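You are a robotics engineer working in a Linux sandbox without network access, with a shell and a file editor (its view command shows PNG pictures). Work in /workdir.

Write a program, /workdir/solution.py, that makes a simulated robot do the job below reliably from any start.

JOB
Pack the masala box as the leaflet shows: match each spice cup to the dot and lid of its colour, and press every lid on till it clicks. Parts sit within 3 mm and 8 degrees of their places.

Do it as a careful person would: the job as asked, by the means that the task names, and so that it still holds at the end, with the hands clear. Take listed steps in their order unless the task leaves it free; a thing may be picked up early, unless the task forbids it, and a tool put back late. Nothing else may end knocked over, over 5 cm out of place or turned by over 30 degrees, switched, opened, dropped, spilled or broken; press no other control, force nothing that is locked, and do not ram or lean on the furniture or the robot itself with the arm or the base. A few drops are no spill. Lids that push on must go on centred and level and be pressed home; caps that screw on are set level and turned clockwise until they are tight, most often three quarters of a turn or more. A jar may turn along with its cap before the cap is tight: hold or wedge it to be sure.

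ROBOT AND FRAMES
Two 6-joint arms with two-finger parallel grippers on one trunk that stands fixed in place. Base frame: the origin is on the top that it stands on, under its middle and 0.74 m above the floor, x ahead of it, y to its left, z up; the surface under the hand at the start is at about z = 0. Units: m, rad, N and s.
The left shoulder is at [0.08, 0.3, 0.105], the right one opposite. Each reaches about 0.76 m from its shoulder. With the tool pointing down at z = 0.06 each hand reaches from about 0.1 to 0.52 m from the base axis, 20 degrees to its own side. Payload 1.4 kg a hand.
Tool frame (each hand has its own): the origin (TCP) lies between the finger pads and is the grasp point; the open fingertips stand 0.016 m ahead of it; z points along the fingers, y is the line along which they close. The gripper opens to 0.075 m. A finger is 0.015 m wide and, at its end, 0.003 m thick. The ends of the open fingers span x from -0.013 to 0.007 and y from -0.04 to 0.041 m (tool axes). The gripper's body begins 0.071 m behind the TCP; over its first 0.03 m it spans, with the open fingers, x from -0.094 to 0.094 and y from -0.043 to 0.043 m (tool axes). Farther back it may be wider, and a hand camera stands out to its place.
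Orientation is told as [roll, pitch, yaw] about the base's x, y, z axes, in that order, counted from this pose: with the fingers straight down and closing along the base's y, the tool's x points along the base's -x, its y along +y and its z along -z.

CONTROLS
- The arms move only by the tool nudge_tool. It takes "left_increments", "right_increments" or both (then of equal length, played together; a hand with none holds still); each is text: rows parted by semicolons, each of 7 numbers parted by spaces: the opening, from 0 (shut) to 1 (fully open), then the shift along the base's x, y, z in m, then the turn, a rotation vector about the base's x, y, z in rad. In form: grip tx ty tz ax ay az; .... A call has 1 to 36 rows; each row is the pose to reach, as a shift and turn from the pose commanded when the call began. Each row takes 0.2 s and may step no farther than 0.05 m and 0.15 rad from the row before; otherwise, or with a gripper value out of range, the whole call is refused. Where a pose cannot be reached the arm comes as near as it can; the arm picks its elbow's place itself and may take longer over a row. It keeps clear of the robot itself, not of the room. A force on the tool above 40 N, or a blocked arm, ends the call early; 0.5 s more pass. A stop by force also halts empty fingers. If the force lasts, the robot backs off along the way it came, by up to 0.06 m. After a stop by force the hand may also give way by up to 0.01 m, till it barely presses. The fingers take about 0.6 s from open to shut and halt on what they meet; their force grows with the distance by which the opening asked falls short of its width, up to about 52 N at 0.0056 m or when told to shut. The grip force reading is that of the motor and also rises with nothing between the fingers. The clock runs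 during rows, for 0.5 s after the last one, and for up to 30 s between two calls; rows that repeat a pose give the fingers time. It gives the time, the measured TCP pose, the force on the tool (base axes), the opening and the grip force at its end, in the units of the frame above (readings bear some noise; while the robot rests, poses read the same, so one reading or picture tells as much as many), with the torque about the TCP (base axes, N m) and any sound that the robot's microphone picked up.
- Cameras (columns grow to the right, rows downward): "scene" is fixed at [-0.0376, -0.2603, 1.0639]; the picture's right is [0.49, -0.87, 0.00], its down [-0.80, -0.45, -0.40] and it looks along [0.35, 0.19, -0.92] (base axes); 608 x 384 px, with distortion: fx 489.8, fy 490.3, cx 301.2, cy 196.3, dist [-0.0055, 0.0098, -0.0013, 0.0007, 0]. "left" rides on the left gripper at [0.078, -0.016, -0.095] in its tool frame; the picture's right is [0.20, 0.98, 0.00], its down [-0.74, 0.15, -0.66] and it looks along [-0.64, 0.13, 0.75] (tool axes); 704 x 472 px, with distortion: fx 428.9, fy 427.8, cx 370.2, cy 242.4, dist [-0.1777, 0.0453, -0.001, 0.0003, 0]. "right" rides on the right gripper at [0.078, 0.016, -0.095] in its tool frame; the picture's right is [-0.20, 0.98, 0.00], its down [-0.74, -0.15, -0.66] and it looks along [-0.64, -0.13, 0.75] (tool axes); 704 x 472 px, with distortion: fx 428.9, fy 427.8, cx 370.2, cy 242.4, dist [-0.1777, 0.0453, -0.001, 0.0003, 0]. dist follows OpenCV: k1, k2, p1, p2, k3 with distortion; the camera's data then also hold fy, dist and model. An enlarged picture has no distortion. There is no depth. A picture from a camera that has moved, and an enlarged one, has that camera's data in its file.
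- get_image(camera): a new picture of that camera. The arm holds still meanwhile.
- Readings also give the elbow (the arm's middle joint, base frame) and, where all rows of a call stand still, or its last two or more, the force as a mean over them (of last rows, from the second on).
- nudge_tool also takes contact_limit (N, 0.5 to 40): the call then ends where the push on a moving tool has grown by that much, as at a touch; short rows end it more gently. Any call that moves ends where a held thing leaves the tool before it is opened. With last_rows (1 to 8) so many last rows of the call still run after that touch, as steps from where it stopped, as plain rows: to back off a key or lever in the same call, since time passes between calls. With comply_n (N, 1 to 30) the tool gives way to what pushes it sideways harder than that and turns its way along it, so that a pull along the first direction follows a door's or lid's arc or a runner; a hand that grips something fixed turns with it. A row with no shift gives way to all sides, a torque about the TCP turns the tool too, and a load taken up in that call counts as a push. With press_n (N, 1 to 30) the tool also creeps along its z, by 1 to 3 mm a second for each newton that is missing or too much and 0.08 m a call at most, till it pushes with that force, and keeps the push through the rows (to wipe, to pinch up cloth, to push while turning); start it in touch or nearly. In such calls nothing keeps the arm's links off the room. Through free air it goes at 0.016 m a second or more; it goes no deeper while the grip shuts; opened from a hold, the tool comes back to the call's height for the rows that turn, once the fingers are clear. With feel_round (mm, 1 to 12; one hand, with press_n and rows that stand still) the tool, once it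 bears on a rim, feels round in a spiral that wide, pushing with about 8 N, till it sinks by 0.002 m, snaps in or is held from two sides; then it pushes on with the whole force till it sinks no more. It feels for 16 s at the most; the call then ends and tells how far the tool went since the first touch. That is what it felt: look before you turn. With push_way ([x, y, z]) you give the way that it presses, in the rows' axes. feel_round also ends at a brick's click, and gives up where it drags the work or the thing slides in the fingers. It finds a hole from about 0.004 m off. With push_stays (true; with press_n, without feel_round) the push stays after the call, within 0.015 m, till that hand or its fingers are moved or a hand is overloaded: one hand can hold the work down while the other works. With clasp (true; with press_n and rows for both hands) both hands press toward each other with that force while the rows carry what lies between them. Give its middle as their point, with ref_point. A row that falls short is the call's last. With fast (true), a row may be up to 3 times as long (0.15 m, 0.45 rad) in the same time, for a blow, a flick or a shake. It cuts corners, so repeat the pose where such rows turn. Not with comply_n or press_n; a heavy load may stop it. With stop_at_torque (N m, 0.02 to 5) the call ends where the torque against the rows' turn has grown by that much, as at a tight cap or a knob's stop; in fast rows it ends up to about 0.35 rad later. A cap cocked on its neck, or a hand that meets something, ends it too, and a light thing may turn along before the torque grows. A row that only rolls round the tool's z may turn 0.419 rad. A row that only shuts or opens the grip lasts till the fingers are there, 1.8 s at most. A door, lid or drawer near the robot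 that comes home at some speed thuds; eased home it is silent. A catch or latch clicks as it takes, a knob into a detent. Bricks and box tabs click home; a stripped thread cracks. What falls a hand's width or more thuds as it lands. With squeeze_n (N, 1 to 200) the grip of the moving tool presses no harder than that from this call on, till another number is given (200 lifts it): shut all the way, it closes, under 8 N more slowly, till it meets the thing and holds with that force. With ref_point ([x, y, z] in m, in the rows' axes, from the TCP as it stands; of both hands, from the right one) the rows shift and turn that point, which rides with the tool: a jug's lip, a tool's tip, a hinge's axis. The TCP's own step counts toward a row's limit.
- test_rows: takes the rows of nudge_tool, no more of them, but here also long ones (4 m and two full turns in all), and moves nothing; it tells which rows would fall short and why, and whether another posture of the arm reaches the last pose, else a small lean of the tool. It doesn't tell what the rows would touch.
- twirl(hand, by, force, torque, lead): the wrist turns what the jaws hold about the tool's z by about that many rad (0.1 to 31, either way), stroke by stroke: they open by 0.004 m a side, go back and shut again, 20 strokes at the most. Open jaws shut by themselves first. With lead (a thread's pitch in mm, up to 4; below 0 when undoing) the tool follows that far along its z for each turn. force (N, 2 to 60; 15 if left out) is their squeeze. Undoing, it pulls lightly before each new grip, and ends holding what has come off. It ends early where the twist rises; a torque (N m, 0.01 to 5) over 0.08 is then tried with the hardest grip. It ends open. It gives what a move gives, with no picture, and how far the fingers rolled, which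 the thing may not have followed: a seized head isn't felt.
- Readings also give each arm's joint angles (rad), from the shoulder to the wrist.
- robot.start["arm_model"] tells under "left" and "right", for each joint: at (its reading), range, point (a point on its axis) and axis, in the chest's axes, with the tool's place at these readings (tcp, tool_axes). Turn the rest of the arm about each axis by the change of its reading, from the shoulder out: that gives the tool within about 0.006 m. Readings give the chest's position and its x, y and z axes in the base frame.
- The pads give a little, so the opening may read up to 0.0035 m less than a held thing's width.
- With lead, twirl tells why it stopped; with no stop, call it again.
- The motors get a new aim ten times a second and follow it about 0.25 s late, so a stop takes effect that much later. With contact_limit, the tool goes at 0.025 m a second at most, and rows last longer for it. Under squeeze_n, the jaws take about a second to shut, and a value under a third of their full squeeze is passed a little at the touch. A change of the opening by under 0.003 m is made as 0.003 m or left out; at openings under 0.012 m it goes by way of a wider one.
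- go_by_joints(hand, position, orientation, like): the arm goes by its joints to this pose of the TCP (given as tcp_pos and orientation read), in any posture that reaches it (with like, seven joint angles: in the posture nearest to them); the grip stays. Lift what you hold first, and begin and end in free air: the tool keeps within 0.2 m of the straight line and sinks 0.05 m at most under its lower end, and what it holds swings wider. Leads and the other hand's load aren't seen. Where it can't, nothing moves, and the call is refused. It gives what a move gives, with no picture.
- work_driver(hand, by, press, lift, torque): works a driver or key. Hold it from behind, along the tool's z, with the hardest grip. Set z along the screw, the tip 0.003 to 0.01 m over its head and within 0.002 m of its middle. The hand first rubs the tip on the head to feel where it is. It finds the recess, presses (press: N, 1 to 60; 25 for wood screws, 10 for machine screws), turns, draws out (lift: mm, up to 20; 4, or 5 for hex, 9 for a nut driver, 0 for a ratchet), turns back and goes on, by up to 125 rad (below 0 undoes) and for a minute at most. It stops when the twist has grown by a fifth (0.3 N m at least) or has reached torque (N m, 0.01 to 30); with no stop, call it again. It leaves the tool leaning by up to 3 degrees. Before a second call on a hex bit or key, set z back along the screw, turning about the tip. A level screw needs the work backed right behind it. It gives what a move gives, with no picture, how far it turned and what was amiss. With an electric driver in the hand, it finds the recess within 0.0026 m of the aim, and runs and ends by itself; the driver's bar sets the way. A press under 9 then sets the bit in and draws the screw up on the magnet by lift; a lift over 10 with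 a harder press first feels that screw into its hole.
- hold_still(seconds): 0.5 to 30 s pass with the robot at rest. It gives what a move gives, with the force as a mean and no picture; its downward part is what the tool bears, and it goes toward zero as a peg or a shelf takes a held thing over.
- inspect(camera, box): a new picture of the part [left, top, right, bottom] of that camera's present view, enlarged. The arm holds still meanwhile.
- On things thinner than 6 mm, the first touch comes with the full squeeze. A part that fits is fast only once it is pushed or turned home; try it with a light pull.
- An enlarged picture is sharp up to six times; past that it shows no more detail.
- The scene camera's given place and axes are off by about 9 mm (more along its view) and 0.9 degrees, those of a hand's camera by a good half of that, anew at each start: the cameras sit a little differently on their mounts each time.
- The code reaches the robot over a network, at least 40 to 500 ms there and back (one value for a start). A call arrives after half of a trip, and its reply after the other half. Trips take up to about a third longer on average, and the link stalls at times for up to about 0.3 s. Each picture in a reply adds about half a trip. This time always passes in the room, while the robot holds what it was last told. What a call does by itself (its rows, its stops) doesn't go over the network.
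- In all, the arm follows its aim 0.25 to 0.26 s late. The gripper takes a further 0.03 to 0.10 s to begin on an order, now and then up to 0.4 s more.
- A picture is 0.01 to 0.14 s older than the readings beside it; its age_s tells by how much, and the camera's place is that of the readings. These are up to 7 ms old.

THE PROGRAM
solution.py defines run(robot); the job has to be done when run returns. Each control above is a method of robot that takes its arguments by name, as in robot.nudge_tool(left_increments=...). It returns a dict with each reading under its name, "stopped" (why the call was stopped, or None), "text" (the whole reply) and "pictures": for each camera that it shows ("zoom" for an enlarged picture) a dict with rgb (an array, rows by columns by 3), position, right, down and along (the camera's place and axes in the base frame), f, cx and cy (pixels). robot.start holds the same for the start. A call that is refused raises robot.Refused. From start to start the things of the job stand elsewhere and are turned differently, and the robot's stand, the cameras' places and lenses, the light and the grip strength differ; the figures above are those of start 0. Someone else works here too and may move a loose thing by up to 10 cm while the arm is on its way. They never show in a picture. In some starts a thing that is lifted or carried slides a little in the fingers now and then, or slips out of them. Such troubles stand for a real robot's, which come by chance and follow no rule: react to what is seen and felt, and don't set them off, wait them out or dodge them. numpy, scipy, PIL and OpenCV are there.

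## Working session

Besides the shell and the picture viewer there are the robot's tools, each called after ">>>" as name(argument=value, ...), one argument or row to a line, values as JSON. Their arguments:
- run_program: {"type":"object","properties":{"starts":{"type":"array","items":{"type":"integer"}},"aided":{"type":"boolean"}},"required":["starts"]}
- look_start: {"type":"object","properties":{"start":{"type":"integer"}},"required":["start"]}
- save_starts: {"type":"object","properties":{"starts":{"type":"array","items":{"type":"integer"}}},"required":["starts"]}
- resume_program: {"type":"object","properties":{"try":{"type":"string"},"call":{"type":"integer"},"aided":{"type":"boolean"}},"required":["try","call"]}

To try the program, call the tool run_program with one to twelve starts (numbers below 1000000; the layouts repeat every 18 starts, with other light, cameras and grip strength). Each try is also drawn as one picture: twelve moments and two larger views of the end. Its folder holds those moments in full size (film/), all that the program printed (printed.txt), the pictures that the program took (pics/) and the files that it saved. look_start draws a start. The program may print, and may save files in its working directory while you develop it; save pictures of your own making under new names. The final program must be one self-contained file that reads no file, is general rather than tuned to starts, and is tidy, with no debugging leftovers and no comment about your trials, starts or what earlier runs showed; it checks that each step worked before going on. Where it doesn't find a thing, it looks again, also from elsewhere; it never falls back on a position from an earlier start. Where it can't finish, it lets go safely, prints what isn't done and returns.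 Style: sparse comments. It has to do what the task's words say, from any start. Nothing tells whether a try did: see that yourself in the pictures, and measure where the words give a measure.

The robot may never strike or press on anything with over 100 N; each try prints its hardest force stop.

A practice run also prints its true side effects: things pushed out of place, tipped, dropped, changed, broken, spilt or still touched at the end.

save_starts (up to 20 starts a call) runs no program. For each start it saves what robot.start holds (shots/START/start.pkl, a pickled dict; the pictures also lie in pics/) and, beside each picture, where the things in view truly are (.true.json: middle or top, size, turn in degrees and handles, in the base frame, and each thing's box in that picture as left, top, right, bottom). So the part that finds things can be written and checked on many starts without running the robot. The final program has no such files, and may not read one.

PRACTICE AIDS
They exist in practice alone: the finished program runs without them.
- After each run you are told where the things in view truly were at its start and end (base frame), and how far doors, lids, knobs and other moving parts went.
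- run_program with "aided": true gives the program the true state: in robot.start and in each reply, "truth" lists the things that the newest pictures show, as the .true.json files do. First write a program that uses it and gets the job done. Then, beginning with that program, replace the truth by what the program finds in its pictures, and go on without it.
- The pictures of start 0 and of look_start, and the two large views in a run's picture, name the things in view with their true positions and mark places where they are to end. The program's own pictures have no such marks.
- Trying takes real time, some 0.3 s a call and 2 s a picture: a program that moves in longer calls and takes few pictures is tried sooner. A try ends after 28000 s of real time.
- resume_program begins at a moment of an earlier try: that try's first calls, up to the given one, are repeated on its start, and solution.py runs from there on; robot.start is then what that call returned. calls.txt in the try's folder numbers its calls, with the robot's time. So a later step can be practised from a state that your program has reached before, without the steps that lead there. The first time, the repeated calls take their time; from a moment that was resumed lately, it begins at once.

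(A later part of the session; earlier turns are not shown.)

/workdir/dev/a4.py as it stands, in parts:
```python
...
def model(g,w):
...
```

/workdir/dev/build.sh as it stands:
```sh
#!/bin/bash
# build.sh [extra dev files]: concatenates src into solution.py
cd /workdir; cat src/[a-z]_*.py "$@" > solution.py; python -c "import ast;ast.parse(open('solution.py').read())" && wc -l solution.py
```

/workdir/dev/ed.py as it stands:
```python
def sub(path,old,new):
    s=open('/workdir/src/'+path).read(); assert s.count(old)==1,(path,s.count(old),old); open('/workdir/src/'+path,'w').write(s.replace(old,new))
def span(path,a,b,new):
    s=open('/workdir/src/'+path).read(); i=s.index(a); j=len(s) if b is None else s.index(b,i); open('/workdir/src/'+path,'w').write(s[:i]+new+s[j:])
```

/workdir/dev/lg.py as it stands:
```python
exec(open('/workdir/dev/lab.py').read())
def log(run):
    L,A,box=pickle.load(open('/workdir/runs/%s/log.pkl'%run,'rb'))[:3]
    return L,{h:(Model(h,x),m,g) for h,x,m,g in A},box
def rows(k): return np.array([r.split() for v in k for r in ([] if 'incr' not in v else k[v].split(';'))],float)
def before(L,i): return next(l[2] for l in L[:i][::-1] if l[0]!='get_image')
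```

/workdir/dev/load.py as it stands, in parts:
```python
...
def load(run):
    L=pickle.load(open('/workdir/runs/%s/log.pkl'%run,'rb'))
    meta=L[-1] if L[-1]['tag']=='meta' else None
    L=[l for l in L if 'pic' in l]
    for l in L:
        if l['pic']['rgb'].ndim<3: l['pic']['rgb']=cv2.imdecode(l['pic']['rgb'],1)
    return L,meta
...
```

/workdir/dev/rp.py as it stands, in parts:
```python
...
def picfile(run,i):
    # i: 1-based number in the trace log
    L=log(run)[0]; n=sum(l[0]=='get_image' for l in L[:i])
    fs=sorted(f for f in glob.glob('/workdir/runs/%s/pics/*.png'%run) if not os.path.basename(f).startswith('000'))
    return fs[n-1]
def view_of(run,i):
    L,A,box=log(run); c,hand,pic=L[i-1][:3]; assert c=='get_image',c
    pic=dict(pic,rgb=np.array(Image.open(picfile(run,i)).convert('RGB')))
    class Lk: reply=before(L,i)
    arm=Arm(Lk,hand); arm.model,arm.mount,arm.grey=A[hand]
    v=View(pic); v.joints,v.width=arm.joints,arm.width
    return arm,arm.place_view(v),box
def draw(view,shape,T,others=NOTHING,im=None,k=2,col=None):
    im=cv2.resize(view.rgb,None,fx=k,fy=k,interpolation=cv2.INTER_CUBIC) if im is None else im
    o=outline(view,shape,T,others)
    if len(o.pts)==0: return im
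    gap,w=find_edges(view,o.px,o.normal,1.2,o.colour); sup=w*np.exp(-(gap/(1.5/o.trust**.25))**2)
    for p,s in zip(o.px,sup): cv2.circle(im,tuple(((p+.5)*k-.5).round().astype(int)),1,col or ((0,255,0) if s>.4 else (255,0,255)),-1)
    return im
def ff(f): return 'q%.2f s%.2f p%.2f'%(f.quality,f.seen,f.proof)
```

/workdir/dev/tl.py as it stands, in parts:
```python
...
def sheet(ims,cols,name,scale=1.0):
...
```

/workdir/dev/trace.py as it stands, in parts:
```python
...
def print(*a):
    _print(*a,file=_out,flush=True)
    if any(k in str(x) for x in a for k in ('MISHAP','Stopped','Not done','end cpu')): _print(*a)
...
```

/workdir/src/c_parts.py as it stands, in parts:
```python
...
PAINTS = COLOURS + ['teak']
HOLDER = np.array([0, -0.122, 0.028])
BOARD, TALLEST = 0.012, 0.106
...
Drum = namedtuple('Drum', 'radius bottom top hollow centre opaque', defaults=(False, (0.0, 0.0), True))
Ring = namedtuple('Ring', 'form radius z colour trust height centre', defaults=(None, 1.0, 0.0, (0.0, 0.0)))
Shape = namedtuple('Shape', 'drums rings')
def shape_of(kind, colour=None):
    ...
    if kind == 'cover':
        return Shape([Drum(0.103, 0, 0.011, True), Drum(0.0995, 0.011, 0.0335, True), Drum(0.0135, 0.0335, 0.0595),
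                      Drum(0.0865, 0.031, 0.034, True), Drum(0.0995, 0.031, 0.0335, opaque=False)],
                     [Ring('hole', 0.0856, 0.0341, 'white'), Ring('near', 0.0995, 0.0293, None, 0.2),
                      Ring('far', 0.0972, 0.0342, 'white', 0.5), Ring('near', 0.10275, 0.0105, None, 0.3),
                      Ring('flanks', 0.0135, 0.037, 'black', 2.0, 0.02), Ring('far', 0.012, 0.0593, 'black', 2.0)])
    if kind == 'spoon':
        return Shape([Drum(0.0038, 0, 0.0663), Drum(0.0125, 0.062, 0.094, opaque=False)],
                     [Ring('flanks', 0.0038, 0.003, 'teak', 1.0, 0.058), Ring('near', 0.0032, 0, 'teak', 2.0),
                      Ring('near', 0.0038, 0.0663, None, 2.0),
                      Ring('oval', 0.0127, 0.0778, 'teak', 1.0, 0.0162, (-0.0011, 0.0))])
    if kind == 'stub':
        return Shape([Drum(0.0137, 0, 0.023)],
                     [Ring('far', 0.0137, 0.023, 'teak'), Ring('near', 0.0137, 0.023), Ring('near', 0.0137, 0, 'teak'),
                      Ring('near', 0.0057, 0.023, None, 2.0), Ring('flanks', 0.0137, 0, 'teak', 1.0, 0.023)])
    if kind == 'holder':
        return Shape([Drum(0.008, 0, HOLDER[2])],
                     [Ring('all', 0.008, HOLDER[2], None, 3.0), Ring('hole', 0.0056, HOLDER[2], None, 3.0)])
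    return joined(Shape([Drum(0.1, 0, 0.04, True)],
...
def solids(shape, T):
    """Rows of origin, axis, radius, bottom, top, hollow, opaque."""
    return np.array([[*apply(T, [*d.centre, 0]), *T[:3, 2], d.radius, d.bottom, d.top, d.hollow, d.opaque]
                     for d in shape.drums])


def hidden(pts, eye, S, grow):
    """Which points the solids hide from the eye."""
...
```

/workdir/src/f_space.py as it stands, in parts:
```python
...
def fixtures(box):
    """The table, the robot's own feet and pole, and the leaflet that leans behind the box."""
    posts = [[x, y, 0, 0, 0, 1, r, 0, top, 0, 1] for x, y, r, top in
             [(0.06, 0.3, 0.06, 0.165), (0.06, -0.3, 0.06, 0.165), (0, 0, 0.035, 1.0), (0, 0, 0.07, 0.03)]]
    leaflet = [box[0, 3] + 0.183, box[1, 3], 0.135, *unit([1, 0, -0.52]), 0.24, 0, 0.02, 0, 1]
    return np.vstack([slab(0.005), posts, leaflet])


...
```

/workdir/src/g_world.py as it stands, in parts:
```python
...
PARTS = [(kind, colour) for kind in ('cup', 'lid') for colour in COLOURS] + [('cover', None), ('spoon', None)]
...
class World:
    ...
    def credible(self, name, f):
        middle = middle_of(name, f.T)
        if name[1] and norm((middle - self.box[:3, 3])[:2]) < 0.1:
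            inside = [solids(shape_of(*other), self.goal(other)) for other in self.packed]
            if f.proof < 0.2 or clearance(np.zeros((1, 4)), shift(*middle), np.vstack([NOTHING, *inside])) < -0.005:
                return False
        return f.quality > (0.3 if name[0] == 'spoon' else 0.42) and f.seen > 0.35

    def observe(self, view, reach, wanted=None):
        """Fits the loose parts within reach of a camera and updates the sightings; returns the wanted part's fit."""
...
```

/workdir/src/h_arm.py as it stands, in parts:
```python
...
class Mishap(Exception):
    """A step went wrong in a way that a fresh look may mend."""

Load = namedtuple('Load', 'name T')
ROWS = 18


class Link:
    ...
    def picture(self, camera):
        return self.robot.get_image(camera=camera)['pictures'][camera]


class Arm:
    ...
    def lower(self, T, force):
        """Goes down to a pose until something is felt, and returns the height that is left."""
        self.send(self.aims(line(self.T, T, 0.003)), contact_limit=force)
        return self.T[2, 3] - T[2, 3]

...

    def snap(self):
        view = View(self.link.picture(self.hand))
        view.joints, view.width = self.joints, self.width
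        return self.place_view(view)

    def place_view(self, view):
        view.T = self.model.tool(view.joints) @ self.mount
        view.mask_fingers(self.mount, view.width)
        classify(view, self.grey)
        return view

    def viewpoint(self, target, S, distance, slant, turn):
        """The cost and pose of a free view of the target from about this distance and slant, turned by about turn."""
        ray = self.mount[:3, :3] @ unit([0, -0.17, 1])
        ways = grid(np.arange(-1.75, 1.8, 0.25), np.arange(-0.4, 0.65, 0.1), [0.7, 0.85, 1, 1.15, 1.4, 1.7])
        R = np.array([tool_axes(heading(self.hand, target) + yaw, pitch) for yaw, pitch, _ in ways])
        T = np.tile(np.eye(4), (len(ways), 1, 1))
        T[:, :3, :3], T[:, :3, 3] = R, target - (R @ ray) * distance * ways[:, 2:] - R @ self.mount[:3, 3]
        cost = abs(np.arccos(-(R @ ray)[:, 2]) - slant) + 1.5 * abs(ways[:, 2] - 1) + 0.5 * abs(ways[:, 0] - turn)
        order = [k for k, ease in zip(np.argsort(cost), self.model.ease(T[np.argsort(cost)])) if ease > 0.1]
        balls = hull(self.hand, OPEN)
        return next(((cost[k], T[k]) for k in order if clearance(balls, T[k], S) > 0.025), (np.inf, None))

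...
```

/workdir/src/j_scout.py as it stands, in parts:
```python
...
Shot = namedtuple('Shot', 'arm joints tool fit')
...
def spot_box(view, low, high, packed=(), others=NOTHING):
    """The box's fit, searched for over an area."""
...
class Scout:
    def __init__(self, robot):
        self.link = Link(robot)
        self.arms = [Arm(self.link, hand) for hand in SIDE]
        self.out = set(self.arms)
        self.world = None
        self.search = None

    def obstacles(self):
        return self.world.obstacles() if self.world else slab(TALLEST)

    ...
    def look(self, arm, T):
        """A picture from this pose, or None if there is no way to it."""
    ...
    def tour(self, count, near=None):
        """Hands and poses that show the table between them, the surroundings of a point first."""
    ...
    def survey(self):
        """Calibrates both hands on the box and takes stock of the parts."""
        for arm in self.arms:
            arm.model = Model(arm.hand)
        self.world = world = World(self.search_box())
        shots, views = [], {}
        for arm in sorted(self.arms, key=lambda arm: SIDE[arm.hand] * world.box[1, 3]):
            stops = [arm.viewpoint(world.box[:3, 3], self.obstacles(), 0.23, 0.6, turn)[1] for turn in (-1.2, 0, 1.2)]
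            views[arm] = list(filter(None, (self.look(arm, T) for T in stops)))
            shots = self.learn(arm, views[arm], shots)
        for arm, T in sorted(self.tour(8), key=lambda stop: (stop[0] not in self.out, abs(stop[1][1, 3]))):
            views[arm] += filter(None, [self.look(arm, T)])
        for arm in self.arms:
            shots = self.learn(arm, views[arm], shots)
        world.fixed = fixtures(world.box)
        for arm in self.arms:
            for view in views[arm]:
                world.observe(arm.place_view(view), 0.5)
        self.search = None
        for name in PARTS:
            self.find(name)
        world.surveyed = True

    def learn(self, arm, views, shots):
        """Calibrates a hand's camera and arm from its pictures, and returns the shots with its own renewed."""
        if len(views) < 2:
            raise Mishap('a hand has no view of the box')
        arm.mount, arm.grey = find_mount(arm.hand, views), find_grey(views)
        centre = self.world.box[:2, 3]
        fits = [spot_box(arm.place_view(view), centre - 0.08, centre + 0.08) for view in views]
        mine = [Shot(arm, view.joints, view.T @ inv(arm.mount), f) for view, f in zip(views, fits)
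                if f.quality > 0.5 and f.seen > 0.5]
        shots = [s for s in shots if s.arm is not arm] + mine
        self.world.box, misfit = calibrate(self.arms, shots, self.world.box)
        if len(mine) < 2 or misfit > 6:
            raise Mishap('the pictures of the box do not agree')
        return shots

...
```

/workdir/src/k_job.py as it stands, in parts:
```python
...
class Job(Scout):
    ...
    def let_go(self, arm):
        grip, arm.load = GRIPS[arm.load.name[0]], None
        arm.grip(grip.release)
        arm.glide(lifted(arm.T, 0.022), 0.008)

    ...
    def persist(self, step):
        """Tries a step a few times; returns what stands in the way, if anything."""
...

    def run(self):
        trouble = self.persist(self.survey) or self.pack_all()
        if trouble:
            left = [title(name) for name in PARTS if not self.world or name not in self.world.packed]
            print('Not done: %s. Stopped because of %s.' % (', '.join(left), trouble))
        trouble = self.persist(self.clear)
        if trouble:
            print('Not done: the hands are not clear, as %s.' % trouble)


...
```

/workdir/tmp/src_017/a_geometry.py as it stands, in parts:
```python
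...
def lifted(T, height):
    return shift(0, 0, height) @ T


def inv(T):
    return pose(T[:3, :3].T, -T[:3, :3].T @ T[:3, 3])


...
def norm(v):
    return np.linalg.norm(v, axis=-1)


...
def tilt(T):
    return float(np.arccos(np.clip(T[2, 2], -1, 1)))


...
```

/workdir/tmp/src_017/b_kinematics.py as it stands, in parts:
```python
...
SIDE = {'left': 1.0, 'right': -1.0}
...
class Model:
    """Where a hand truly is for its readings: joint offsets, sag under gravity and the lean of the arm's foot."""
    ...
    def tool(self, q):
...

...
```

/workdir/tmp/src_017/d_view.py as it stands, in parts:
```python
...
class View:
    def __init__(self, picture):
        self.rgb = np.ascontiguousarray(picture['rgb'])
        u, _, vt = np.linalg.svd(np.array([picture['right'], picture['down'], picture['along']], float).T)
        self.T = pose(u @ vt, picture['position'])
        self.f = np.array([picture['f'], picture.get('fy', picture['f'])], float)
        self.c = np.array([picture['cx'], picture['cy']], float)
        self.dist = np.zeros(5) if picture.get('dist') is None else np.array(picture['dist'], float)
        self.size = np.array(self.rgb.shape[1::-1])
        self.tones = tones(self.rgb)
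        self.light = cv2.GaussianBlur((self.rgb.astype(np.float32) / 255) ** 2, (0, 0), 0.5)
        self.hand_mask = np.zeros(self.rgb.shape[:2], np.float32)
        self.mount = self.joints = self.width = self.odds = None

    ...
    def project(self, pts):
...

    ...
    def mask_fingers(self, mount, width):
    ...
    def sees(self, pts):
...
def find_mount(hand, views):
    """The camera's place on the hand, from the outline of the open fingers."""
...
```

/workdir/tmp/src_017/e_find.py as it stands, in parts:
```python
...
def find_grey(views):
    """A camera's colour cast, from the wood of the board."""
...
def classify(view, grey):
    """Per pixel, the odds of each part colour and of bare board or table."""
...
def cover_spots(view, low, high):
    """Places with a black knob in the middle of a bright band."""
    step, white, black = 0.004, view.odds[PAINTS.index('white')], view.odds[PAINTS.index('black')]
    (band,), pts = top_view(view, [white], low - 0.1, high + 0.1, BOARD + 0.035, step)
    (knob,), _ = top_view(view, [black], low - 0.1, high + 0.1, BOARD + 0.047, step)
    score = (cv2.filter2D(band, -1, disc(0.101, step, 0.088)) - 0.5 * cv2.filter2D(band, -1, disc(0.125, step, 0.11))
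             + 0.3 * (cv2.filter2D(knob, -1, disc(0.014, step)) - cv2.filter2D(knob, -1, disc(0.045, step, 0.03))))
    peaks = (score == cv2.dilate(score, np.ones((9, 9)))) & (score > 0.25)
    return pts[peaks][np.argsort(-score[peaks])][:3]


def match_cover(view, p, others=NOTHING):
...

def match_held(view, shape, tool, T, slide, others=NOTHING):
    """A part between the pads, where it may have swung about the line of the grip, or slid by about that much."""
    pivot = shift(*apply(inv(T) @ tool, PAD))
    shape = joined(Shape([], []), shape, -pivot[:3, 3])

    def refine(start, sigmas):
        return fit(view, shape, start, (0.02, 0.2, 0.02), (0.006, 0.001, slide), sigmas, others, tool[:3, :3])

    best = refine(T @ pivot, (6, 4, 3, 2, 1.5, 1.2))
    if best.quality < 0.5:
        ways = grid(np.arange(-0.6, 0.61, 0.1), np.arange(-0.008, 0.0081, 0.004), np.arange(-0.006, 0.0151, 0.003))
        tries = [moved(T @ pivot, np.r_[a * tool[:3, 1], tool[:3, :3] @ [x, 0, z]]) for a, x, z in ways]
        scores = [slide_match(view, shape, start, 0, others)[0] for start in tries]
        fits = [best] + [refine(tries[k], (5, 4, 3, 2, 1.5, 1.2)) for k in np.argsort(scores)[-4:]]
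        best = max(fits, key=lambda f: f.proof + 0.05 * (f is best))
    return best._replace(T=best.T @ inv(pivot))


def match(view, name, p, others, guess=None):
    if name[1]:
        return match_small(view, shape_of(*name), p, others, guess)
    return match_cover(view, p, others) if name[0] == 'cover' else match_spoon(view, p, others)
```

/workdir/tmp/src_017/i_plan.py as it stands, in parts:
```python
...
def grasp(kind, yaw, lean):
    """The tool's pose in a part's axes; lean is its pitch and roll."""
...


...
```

```bash
cd /workdir; cat > tmp/e.py <<'E'
exec(open('/workdir/dev/ed.py').read())
sub('c_parts.py','[0, -0.122, 0.028]','[0, -0.121, 0.028]')
sub('e_find.py','np.arange(-0.006, 0.0151, 0.003))','np.arange(-slide, 0.0151, 0.003))')
# light photos
sub('h_arm.py',"""Load = namedtuple('Load', 'name T')
""","""Load = namedtuple('Load', 'name T')
Photo = namedtuple('Photo', 'picture joints width')
""")
span('h_arm.py','    def snap(self):','    def viewpoint(','''    def snap(self):
        return self.develop(Photo(self.link.picture(self.hand), self.joints, self.width))

    def develop(self, photo):
        view = View(photo.picture)
        view.photo, view.T = photo, self.model.tool(photo.joints) @ self.mount
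        view.mask_fingers(self.mount, photo.width)
        classify(view, self.grey)
        return view

''')
sub('d_view.py','self.mount = self.joints = self.width = self.odds = None','self.mount = self.photo = self.odds = None')
span('j_scout.py','        shots, views = [], {}','        self.search = None\n        for name','''        shots, photos = [], {}
        for arm in sorted(self.arms, key=lambda arm: SIDE[arm.hand] * world.box[1, 3]):
            stops = [arm.viewpoint(world.box[:3, 3], self.obstacles(), 0.23, 0.6, turn)[1] for turn in (-1.2, 0, 1.2)]
            photos[arm] = [view.photo for T in stops if (view := self.look(arm, T))]
            shots = self.learn(arm, photos[arm], shots)
        for arm, T in sorted(self.tour(8), key=lambda stop: (stop[0] not in self.out, abs(stop[1][1, 3]))):
            if view := self.look(arm, T):
                photos[arm].append(view.photo)
        for arm in self.arms:
            shots = self.learn(arm, photos[arm], shots)
        world.fixed = fixtures(world.box)
        for arm in self.arms:
            for photo in photos[arm]:
                world.observe(arm.develop(photo), 0.5)
''')
span('j_scout.py','    def learn(','        shots = [s for s in shots','''    def learn(self, arm, photos, shots):
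        """Calibrates a hand's camera and arm from its photos, and returns the shots with its own renewed."""
        if len(photos) < 2:
            raise Mishap('a hand has no view of the box')
        views = [View(photo.picture) for photo in photos[:4]]
        arm.mount, arm.grey = find_mount(arm.hand, views), find_grey(views)
        centre = self.world.box[:2, 3]
        fits = [spot_box(arm.develop(photo), centre - 0.08, centre + 0.08) for photo in photos]
        mine = [Shot(arm, photo.joints, arm.model.tool(photo.joints), f) for photo, f in zip(photos, fits)
                if f.quality > 0.5 and f.seen > 0.5]
''')
E
python tmp/e.py; sed -i 's/    v=View(pic); v.joints,v.width=arm.joints,arm.width/    v=arm.develop(Photo(pic,arm.joints,arm.width))/; s/return arm,arm.place_view(v),box/return arm,v,box/' dev/rp.py
cat > tmp/a.py <<'E'
exec(open('/workdir/dev/rp.py').read())
import re
V=[]
for s in (38,43,45,46,47,49,50,52):
    run='018_start%d'%s; t=open('runs/%s/trace.txt'%run).read()
    for m in list(re.finditer(r'#(\d+) load spoon.*lean \[ *([\d.]+)',t))[:3]:
        arm,v,_=view_of(run,int(m[1])); V.append((arm.T,v))
def shp(R,Rf,zt,ry_,zo,ho,cx):
    return Shape([Drum(R, 0, zt), Drum(0.0125, 0.062, 0.094, opaque=False)],[Ring('flanks', R, 0.003, 'teak', 1.0, 0.058), Ring('near', Rf, 0, 'teak', 2.0),Ring('near', R, zt, None, 2.0),Ring('oval', ry_, zo, 'teak', 1.0, ho, (cx, 0.0))])
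base=[.0038,.0032,.0663,.0127,.0778,.0162,-.0011]
def ev(x):
    F=[match_held(v,shp(*x),T,T@inv(grasp('spoon',0,[.23,0])),.00005) for T,v in V[::2]]
    return np.mean([f.quality for f in F])
import types
src=open('src/e_find.py').read(); i=src.index('def match_held'); exec(src[i:src.index('def match(')].replace('best.quality < 0.5','best.quality < 0.0'))
print(ev(base))
for k,ds in ((0,(.1,.2,.3,.4)),(1,(-.3,.3,.6)),(3,(-.2,.2,.4))):
    for d in ds:
        x=list(base); x[k]+=d/1e3; print(k,d,'%.3f'%ev(x))
E
python tmp/a.py
```

```text
0.48372580139337235
0 0.1 0.488
0 0.2 0.482
0 0.3 0.471
0 0.4 0.449
1 -0.3 0.489
1 0.3 0.471
1 0.6 0.458
3 -0.2 0.470
3 0.2 0.496
3 0.4 0.501
```

```bash
cd /workdir; sed -i "s/Ring('flanks', 0.0038, 0.003, 'teak'/Ring('flanks', 0.0039, 0.003, 'teak'/; s/Ring('oval', 0.0127,/Ring('oval', 0.0128,/" src/c_parts.py; cat > tmp/a.py <<'E'
exec(open('/workdir/dev/rp.py').read())
run='018_start52'; LL=log(run); log=lambda r:LL; L=LL[0]; ims=[]
P=np.array([.457,-.413,.047]); w=World(LL[2])
for i,l in enumerate(L[:52],1):
    if l[0]!='get_image' or l[1]!='right': continue
    arm,v,box=view_of(run,i)
    if norm(P-v.eye)>.5 or not ((v.project(P)>-50)&(v.project(P)<v.size+50)).all(): continue
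    sp=cover_spots(v,w.low,w.high); f=match_cover(v,P,w.solids())
    print(i,'%.2f'%norm(P-v.eye),v.sees(P[None]),[p[:2].round(3).tolist() for p in sp],ff(f),f.T[:3,3],np.degrees(tilt(f.T)).round(1))
    im=draw(v,shape_of('cover'),f.T,w.solids(),k=1); cv2.putText(im,str(i),(10,30),0,1,(255,0,255),2); ims.append(im)
sheet(ims,3,'s',0.75)
E
python tmp/a.py
```

```text
20 0.25 [ True] [[0.684, -0.655], [0.604, -0.183], [0.7, -0.343]] q0.55 s0.59 p1.77 [ 0.46 -0.41  0.01] 6.0
22 0.32 [ True] [[0.572, -0.719], [0.444, -0.403], [0.712, -0.399]] q0.49 s0.89 p2.39 [ 0.46 -0.41  0.01] 5.8
24 0.33 [ True] [[0.724, 0.133], [0.724, -0.411], [0.64, -0.087]] q0.51 s0.71 p1.97 [ 0.46 -0.41  0.01] 6.0
34 0.33 [ True] [[0.724, -0.411], [0.724, 0.133], [0.636, -0.083]] q0.51 s0.71 p1.98 [ 0.46 -0.41  0.01] 6.0
40 0.32 [ True] [[0.576, -0.719], [0.448, -0.403], [0.676, -0.719]] q0.49 s0.89 p2.41 [ 0.46 -0.41  0.01] 5.8
51 0.21 [ True] [[0.696, -0.335], [0.444, -0.411], [0.724, -0.067]] q0.57 s0.60 p1.70 [ 0.46 -0.41  0.01] 6.1
```

View /workdir/tmp/s.png

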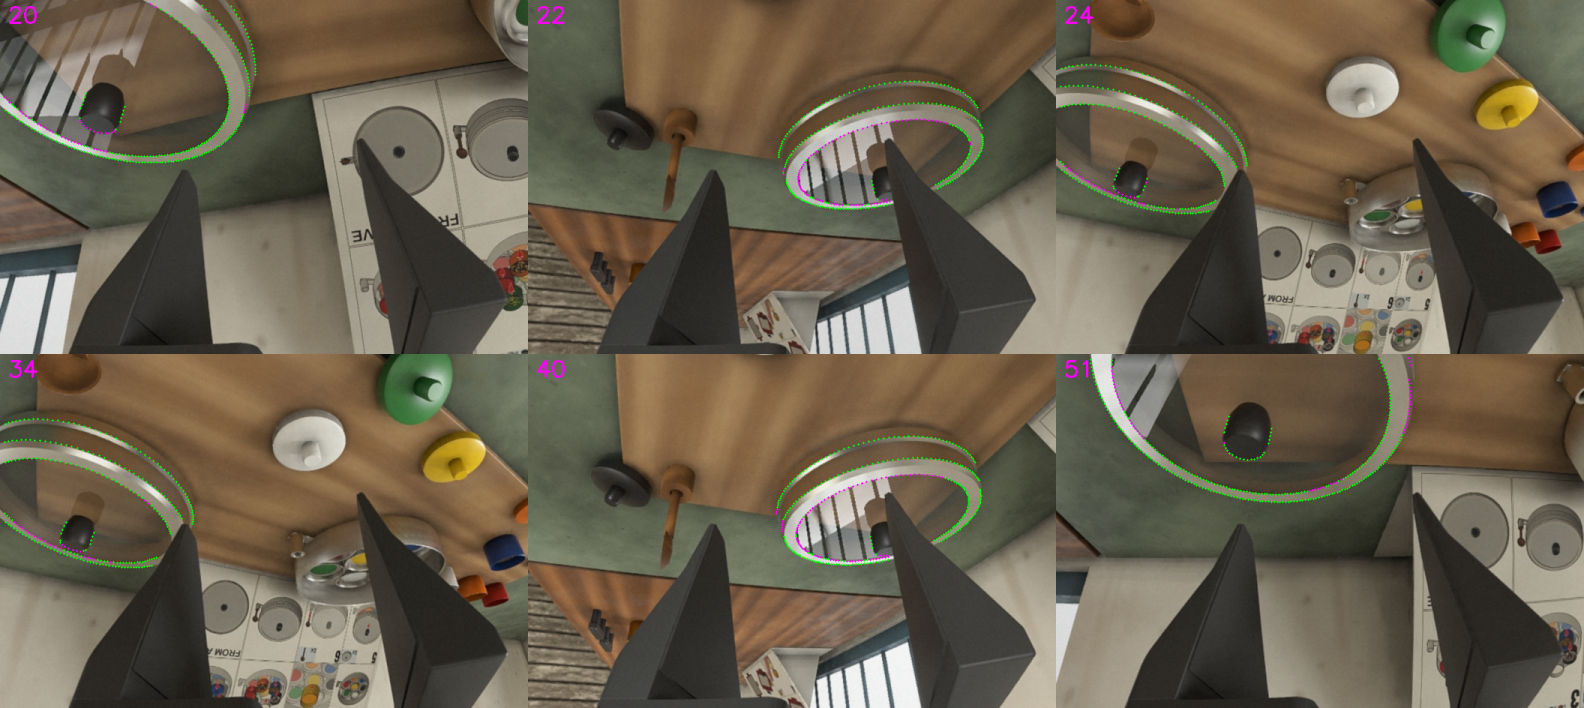

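```bash
cd /workdir; cat > tmp/e.py <<'E'
exec(open('/workdir/dev/ed.py').read())
sub('e_find.py','''    peaks = (score == cv2.dilate(score, np.ones((9, 9)))) & (score > 0.25)
    return pts[peaks][np.argsort(-score[peaks])][:3]
''','''    peaks = (score == cv2.dilate(score, np.ones((9, 9)))) & (score > 0.15)
    peaks &= ((pts[..., :2] > low) & (pts[..., :2] < high - [0.07, 0])).all(-1) & view.sees(pts)
    return pts[peaks][np.argsort(-score[peaks])][:3]
''')
sub('j_scout.py','''        for arm, T in sorted(self.tour(8), key=lambda stop: (stop[0] not in self.out, abs(stop[1][1, 3]))):
''','''        self.search = self.tour(24)
        stops, self.search = self.search[:8], self.search[8:]
        for arm, T in sorted(stops, key=lambda stop: (stop[0] not in self.out, abs(stop[1][1, 3]))):
''')
sub('j_scout.py','''        self.search = self.tour(24)
        stops, self.search = self.search[:8], self.search[8:]
        for arm, T in sorted(stops, key''','''        stops = self.tour(24)
        for arm, T in sorted(stops[:8], key''')
sub('j_scout.py','''        self.search = None
        for name in PARTS:''','''        self.search = stops[8:]
        for name in PARTS:''')
E
python tmp/e.py; cat > dev/ev7.py <<'E'
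# replays the surveys of a run: how often each part is found, per view
exec(open('/workdir/dev/rp.py').read())
import re,time
from multiprocessing import Pool
def one(run):
    global log
    cv2.setNumThreads(1); LL=pickle.load(open('/workdir/runs/%s/log.pkl'%run,'rb')); L,A,box=LL[:3]; X=(L,{h:(Model(h,x),m,g) for h,x,m,g in A},box); log=lambda r:X
    ids=[i for i,l in enumerate(L[:40],1) if l[0]=='get_image' and l[1]!='scene'][:14]; w=World(box); s=run
    n=0; tot=0
    for i in ids:
        v=view_of(run,i)[1]
        for p in cover_spots(v,w.low,w.high):
            if norm(p-v.eye)<.5 and not hidden(p[None],v.eye,w.fixed,0) and norm(p[:2]-box[:2,3])>.11:
                f=match_cover(v,p,w.solids()); tot+=1
                if w.credible(PARTS[14],f): s+=' [%.0f %.0f q%.2f p%.1f]'%(*f.T[:2,3]*1e3,f.quality,f.proof)
    return s+' of %d'%tot
for s in Pool(2).imap(one,[os.path.basename(os.path.dirname(f)) for f in sorted(glob.glob('/workdir/runs/%s_*/log.pkl'%sys.argv[1]))]): print(s)
E
OMP_NUM_THREADS=1 python dev/ev7.py 018
```

```text
018_start38 [379 -302 q0.62 p1.6] [379 -301 q0.51 p1.6] [379 -301 q0.46 p1.7] [378 -299 q0.58 p2.1] [379 -301 q0.55 p1.3] of 21
018_start43 [449 -541 q0.57 p1.7] of 19
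018_start45 [445 -365 q0.51 p1.2] [445 -368 q0.47 p2.6] [447 -368 q0.52 p2.1] of 25
018_start46 [456 -530 q0.48 p1.8] [454 -527 q0.54 p2.0] [457 -531 q0.44 p1.8] of 19
018_start47 [447 -553 q0.45 p1.3] [446 -551 q0.59 p1.7] [446 -552 q0.57 p2.4] of 18
018_start49 [473 -518 q0.47 p2.3] [473 -519 q0.47 p2.3] [473 -518 q0.52 p2.1] [475 -519 q0.61 p2.2] of 19
018_start50 [451 -445 q0.53 p1.5] [451 -448 q0.53 p1.9] of 23
018_start52 [457 -413 q0.55 p1.8] [458 -414 q0.51 p2.0] of 22
```

```bash
cd /workdir; cat > tmp/e.py <<'E'
exec(open('/workdir/dev/ed.py').read())
sub('k_job.py','''    def run(self):
''','''    def withdraw(self):
        """Clears the hands. A load for which there is no free spot is lowered where it is until it rests."""
        trouble = self.persist(self.clear)
        for arm in self.arms:
            if arm.load:
                try:
                    arm.lower(lifted(arm.T, 0.01 - arm.T[2, 3]), 8)
                    self.let_go(arm)
                except Mishap:
                    pass
                trouble = self.persist(self.clear)
        return trouble

    def run(self):
''')
sub('k_job.py','''        trouble = self.persist(self.clear)
        if trouble:
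            print('Not done: the hands''','''        trouble = self.withdraw()
        if trouble:
            print('Not done: the hands''')
E
python tmp/e.py
dev/build.sh dev/trace.py
```

```text
1752 solution.py
```

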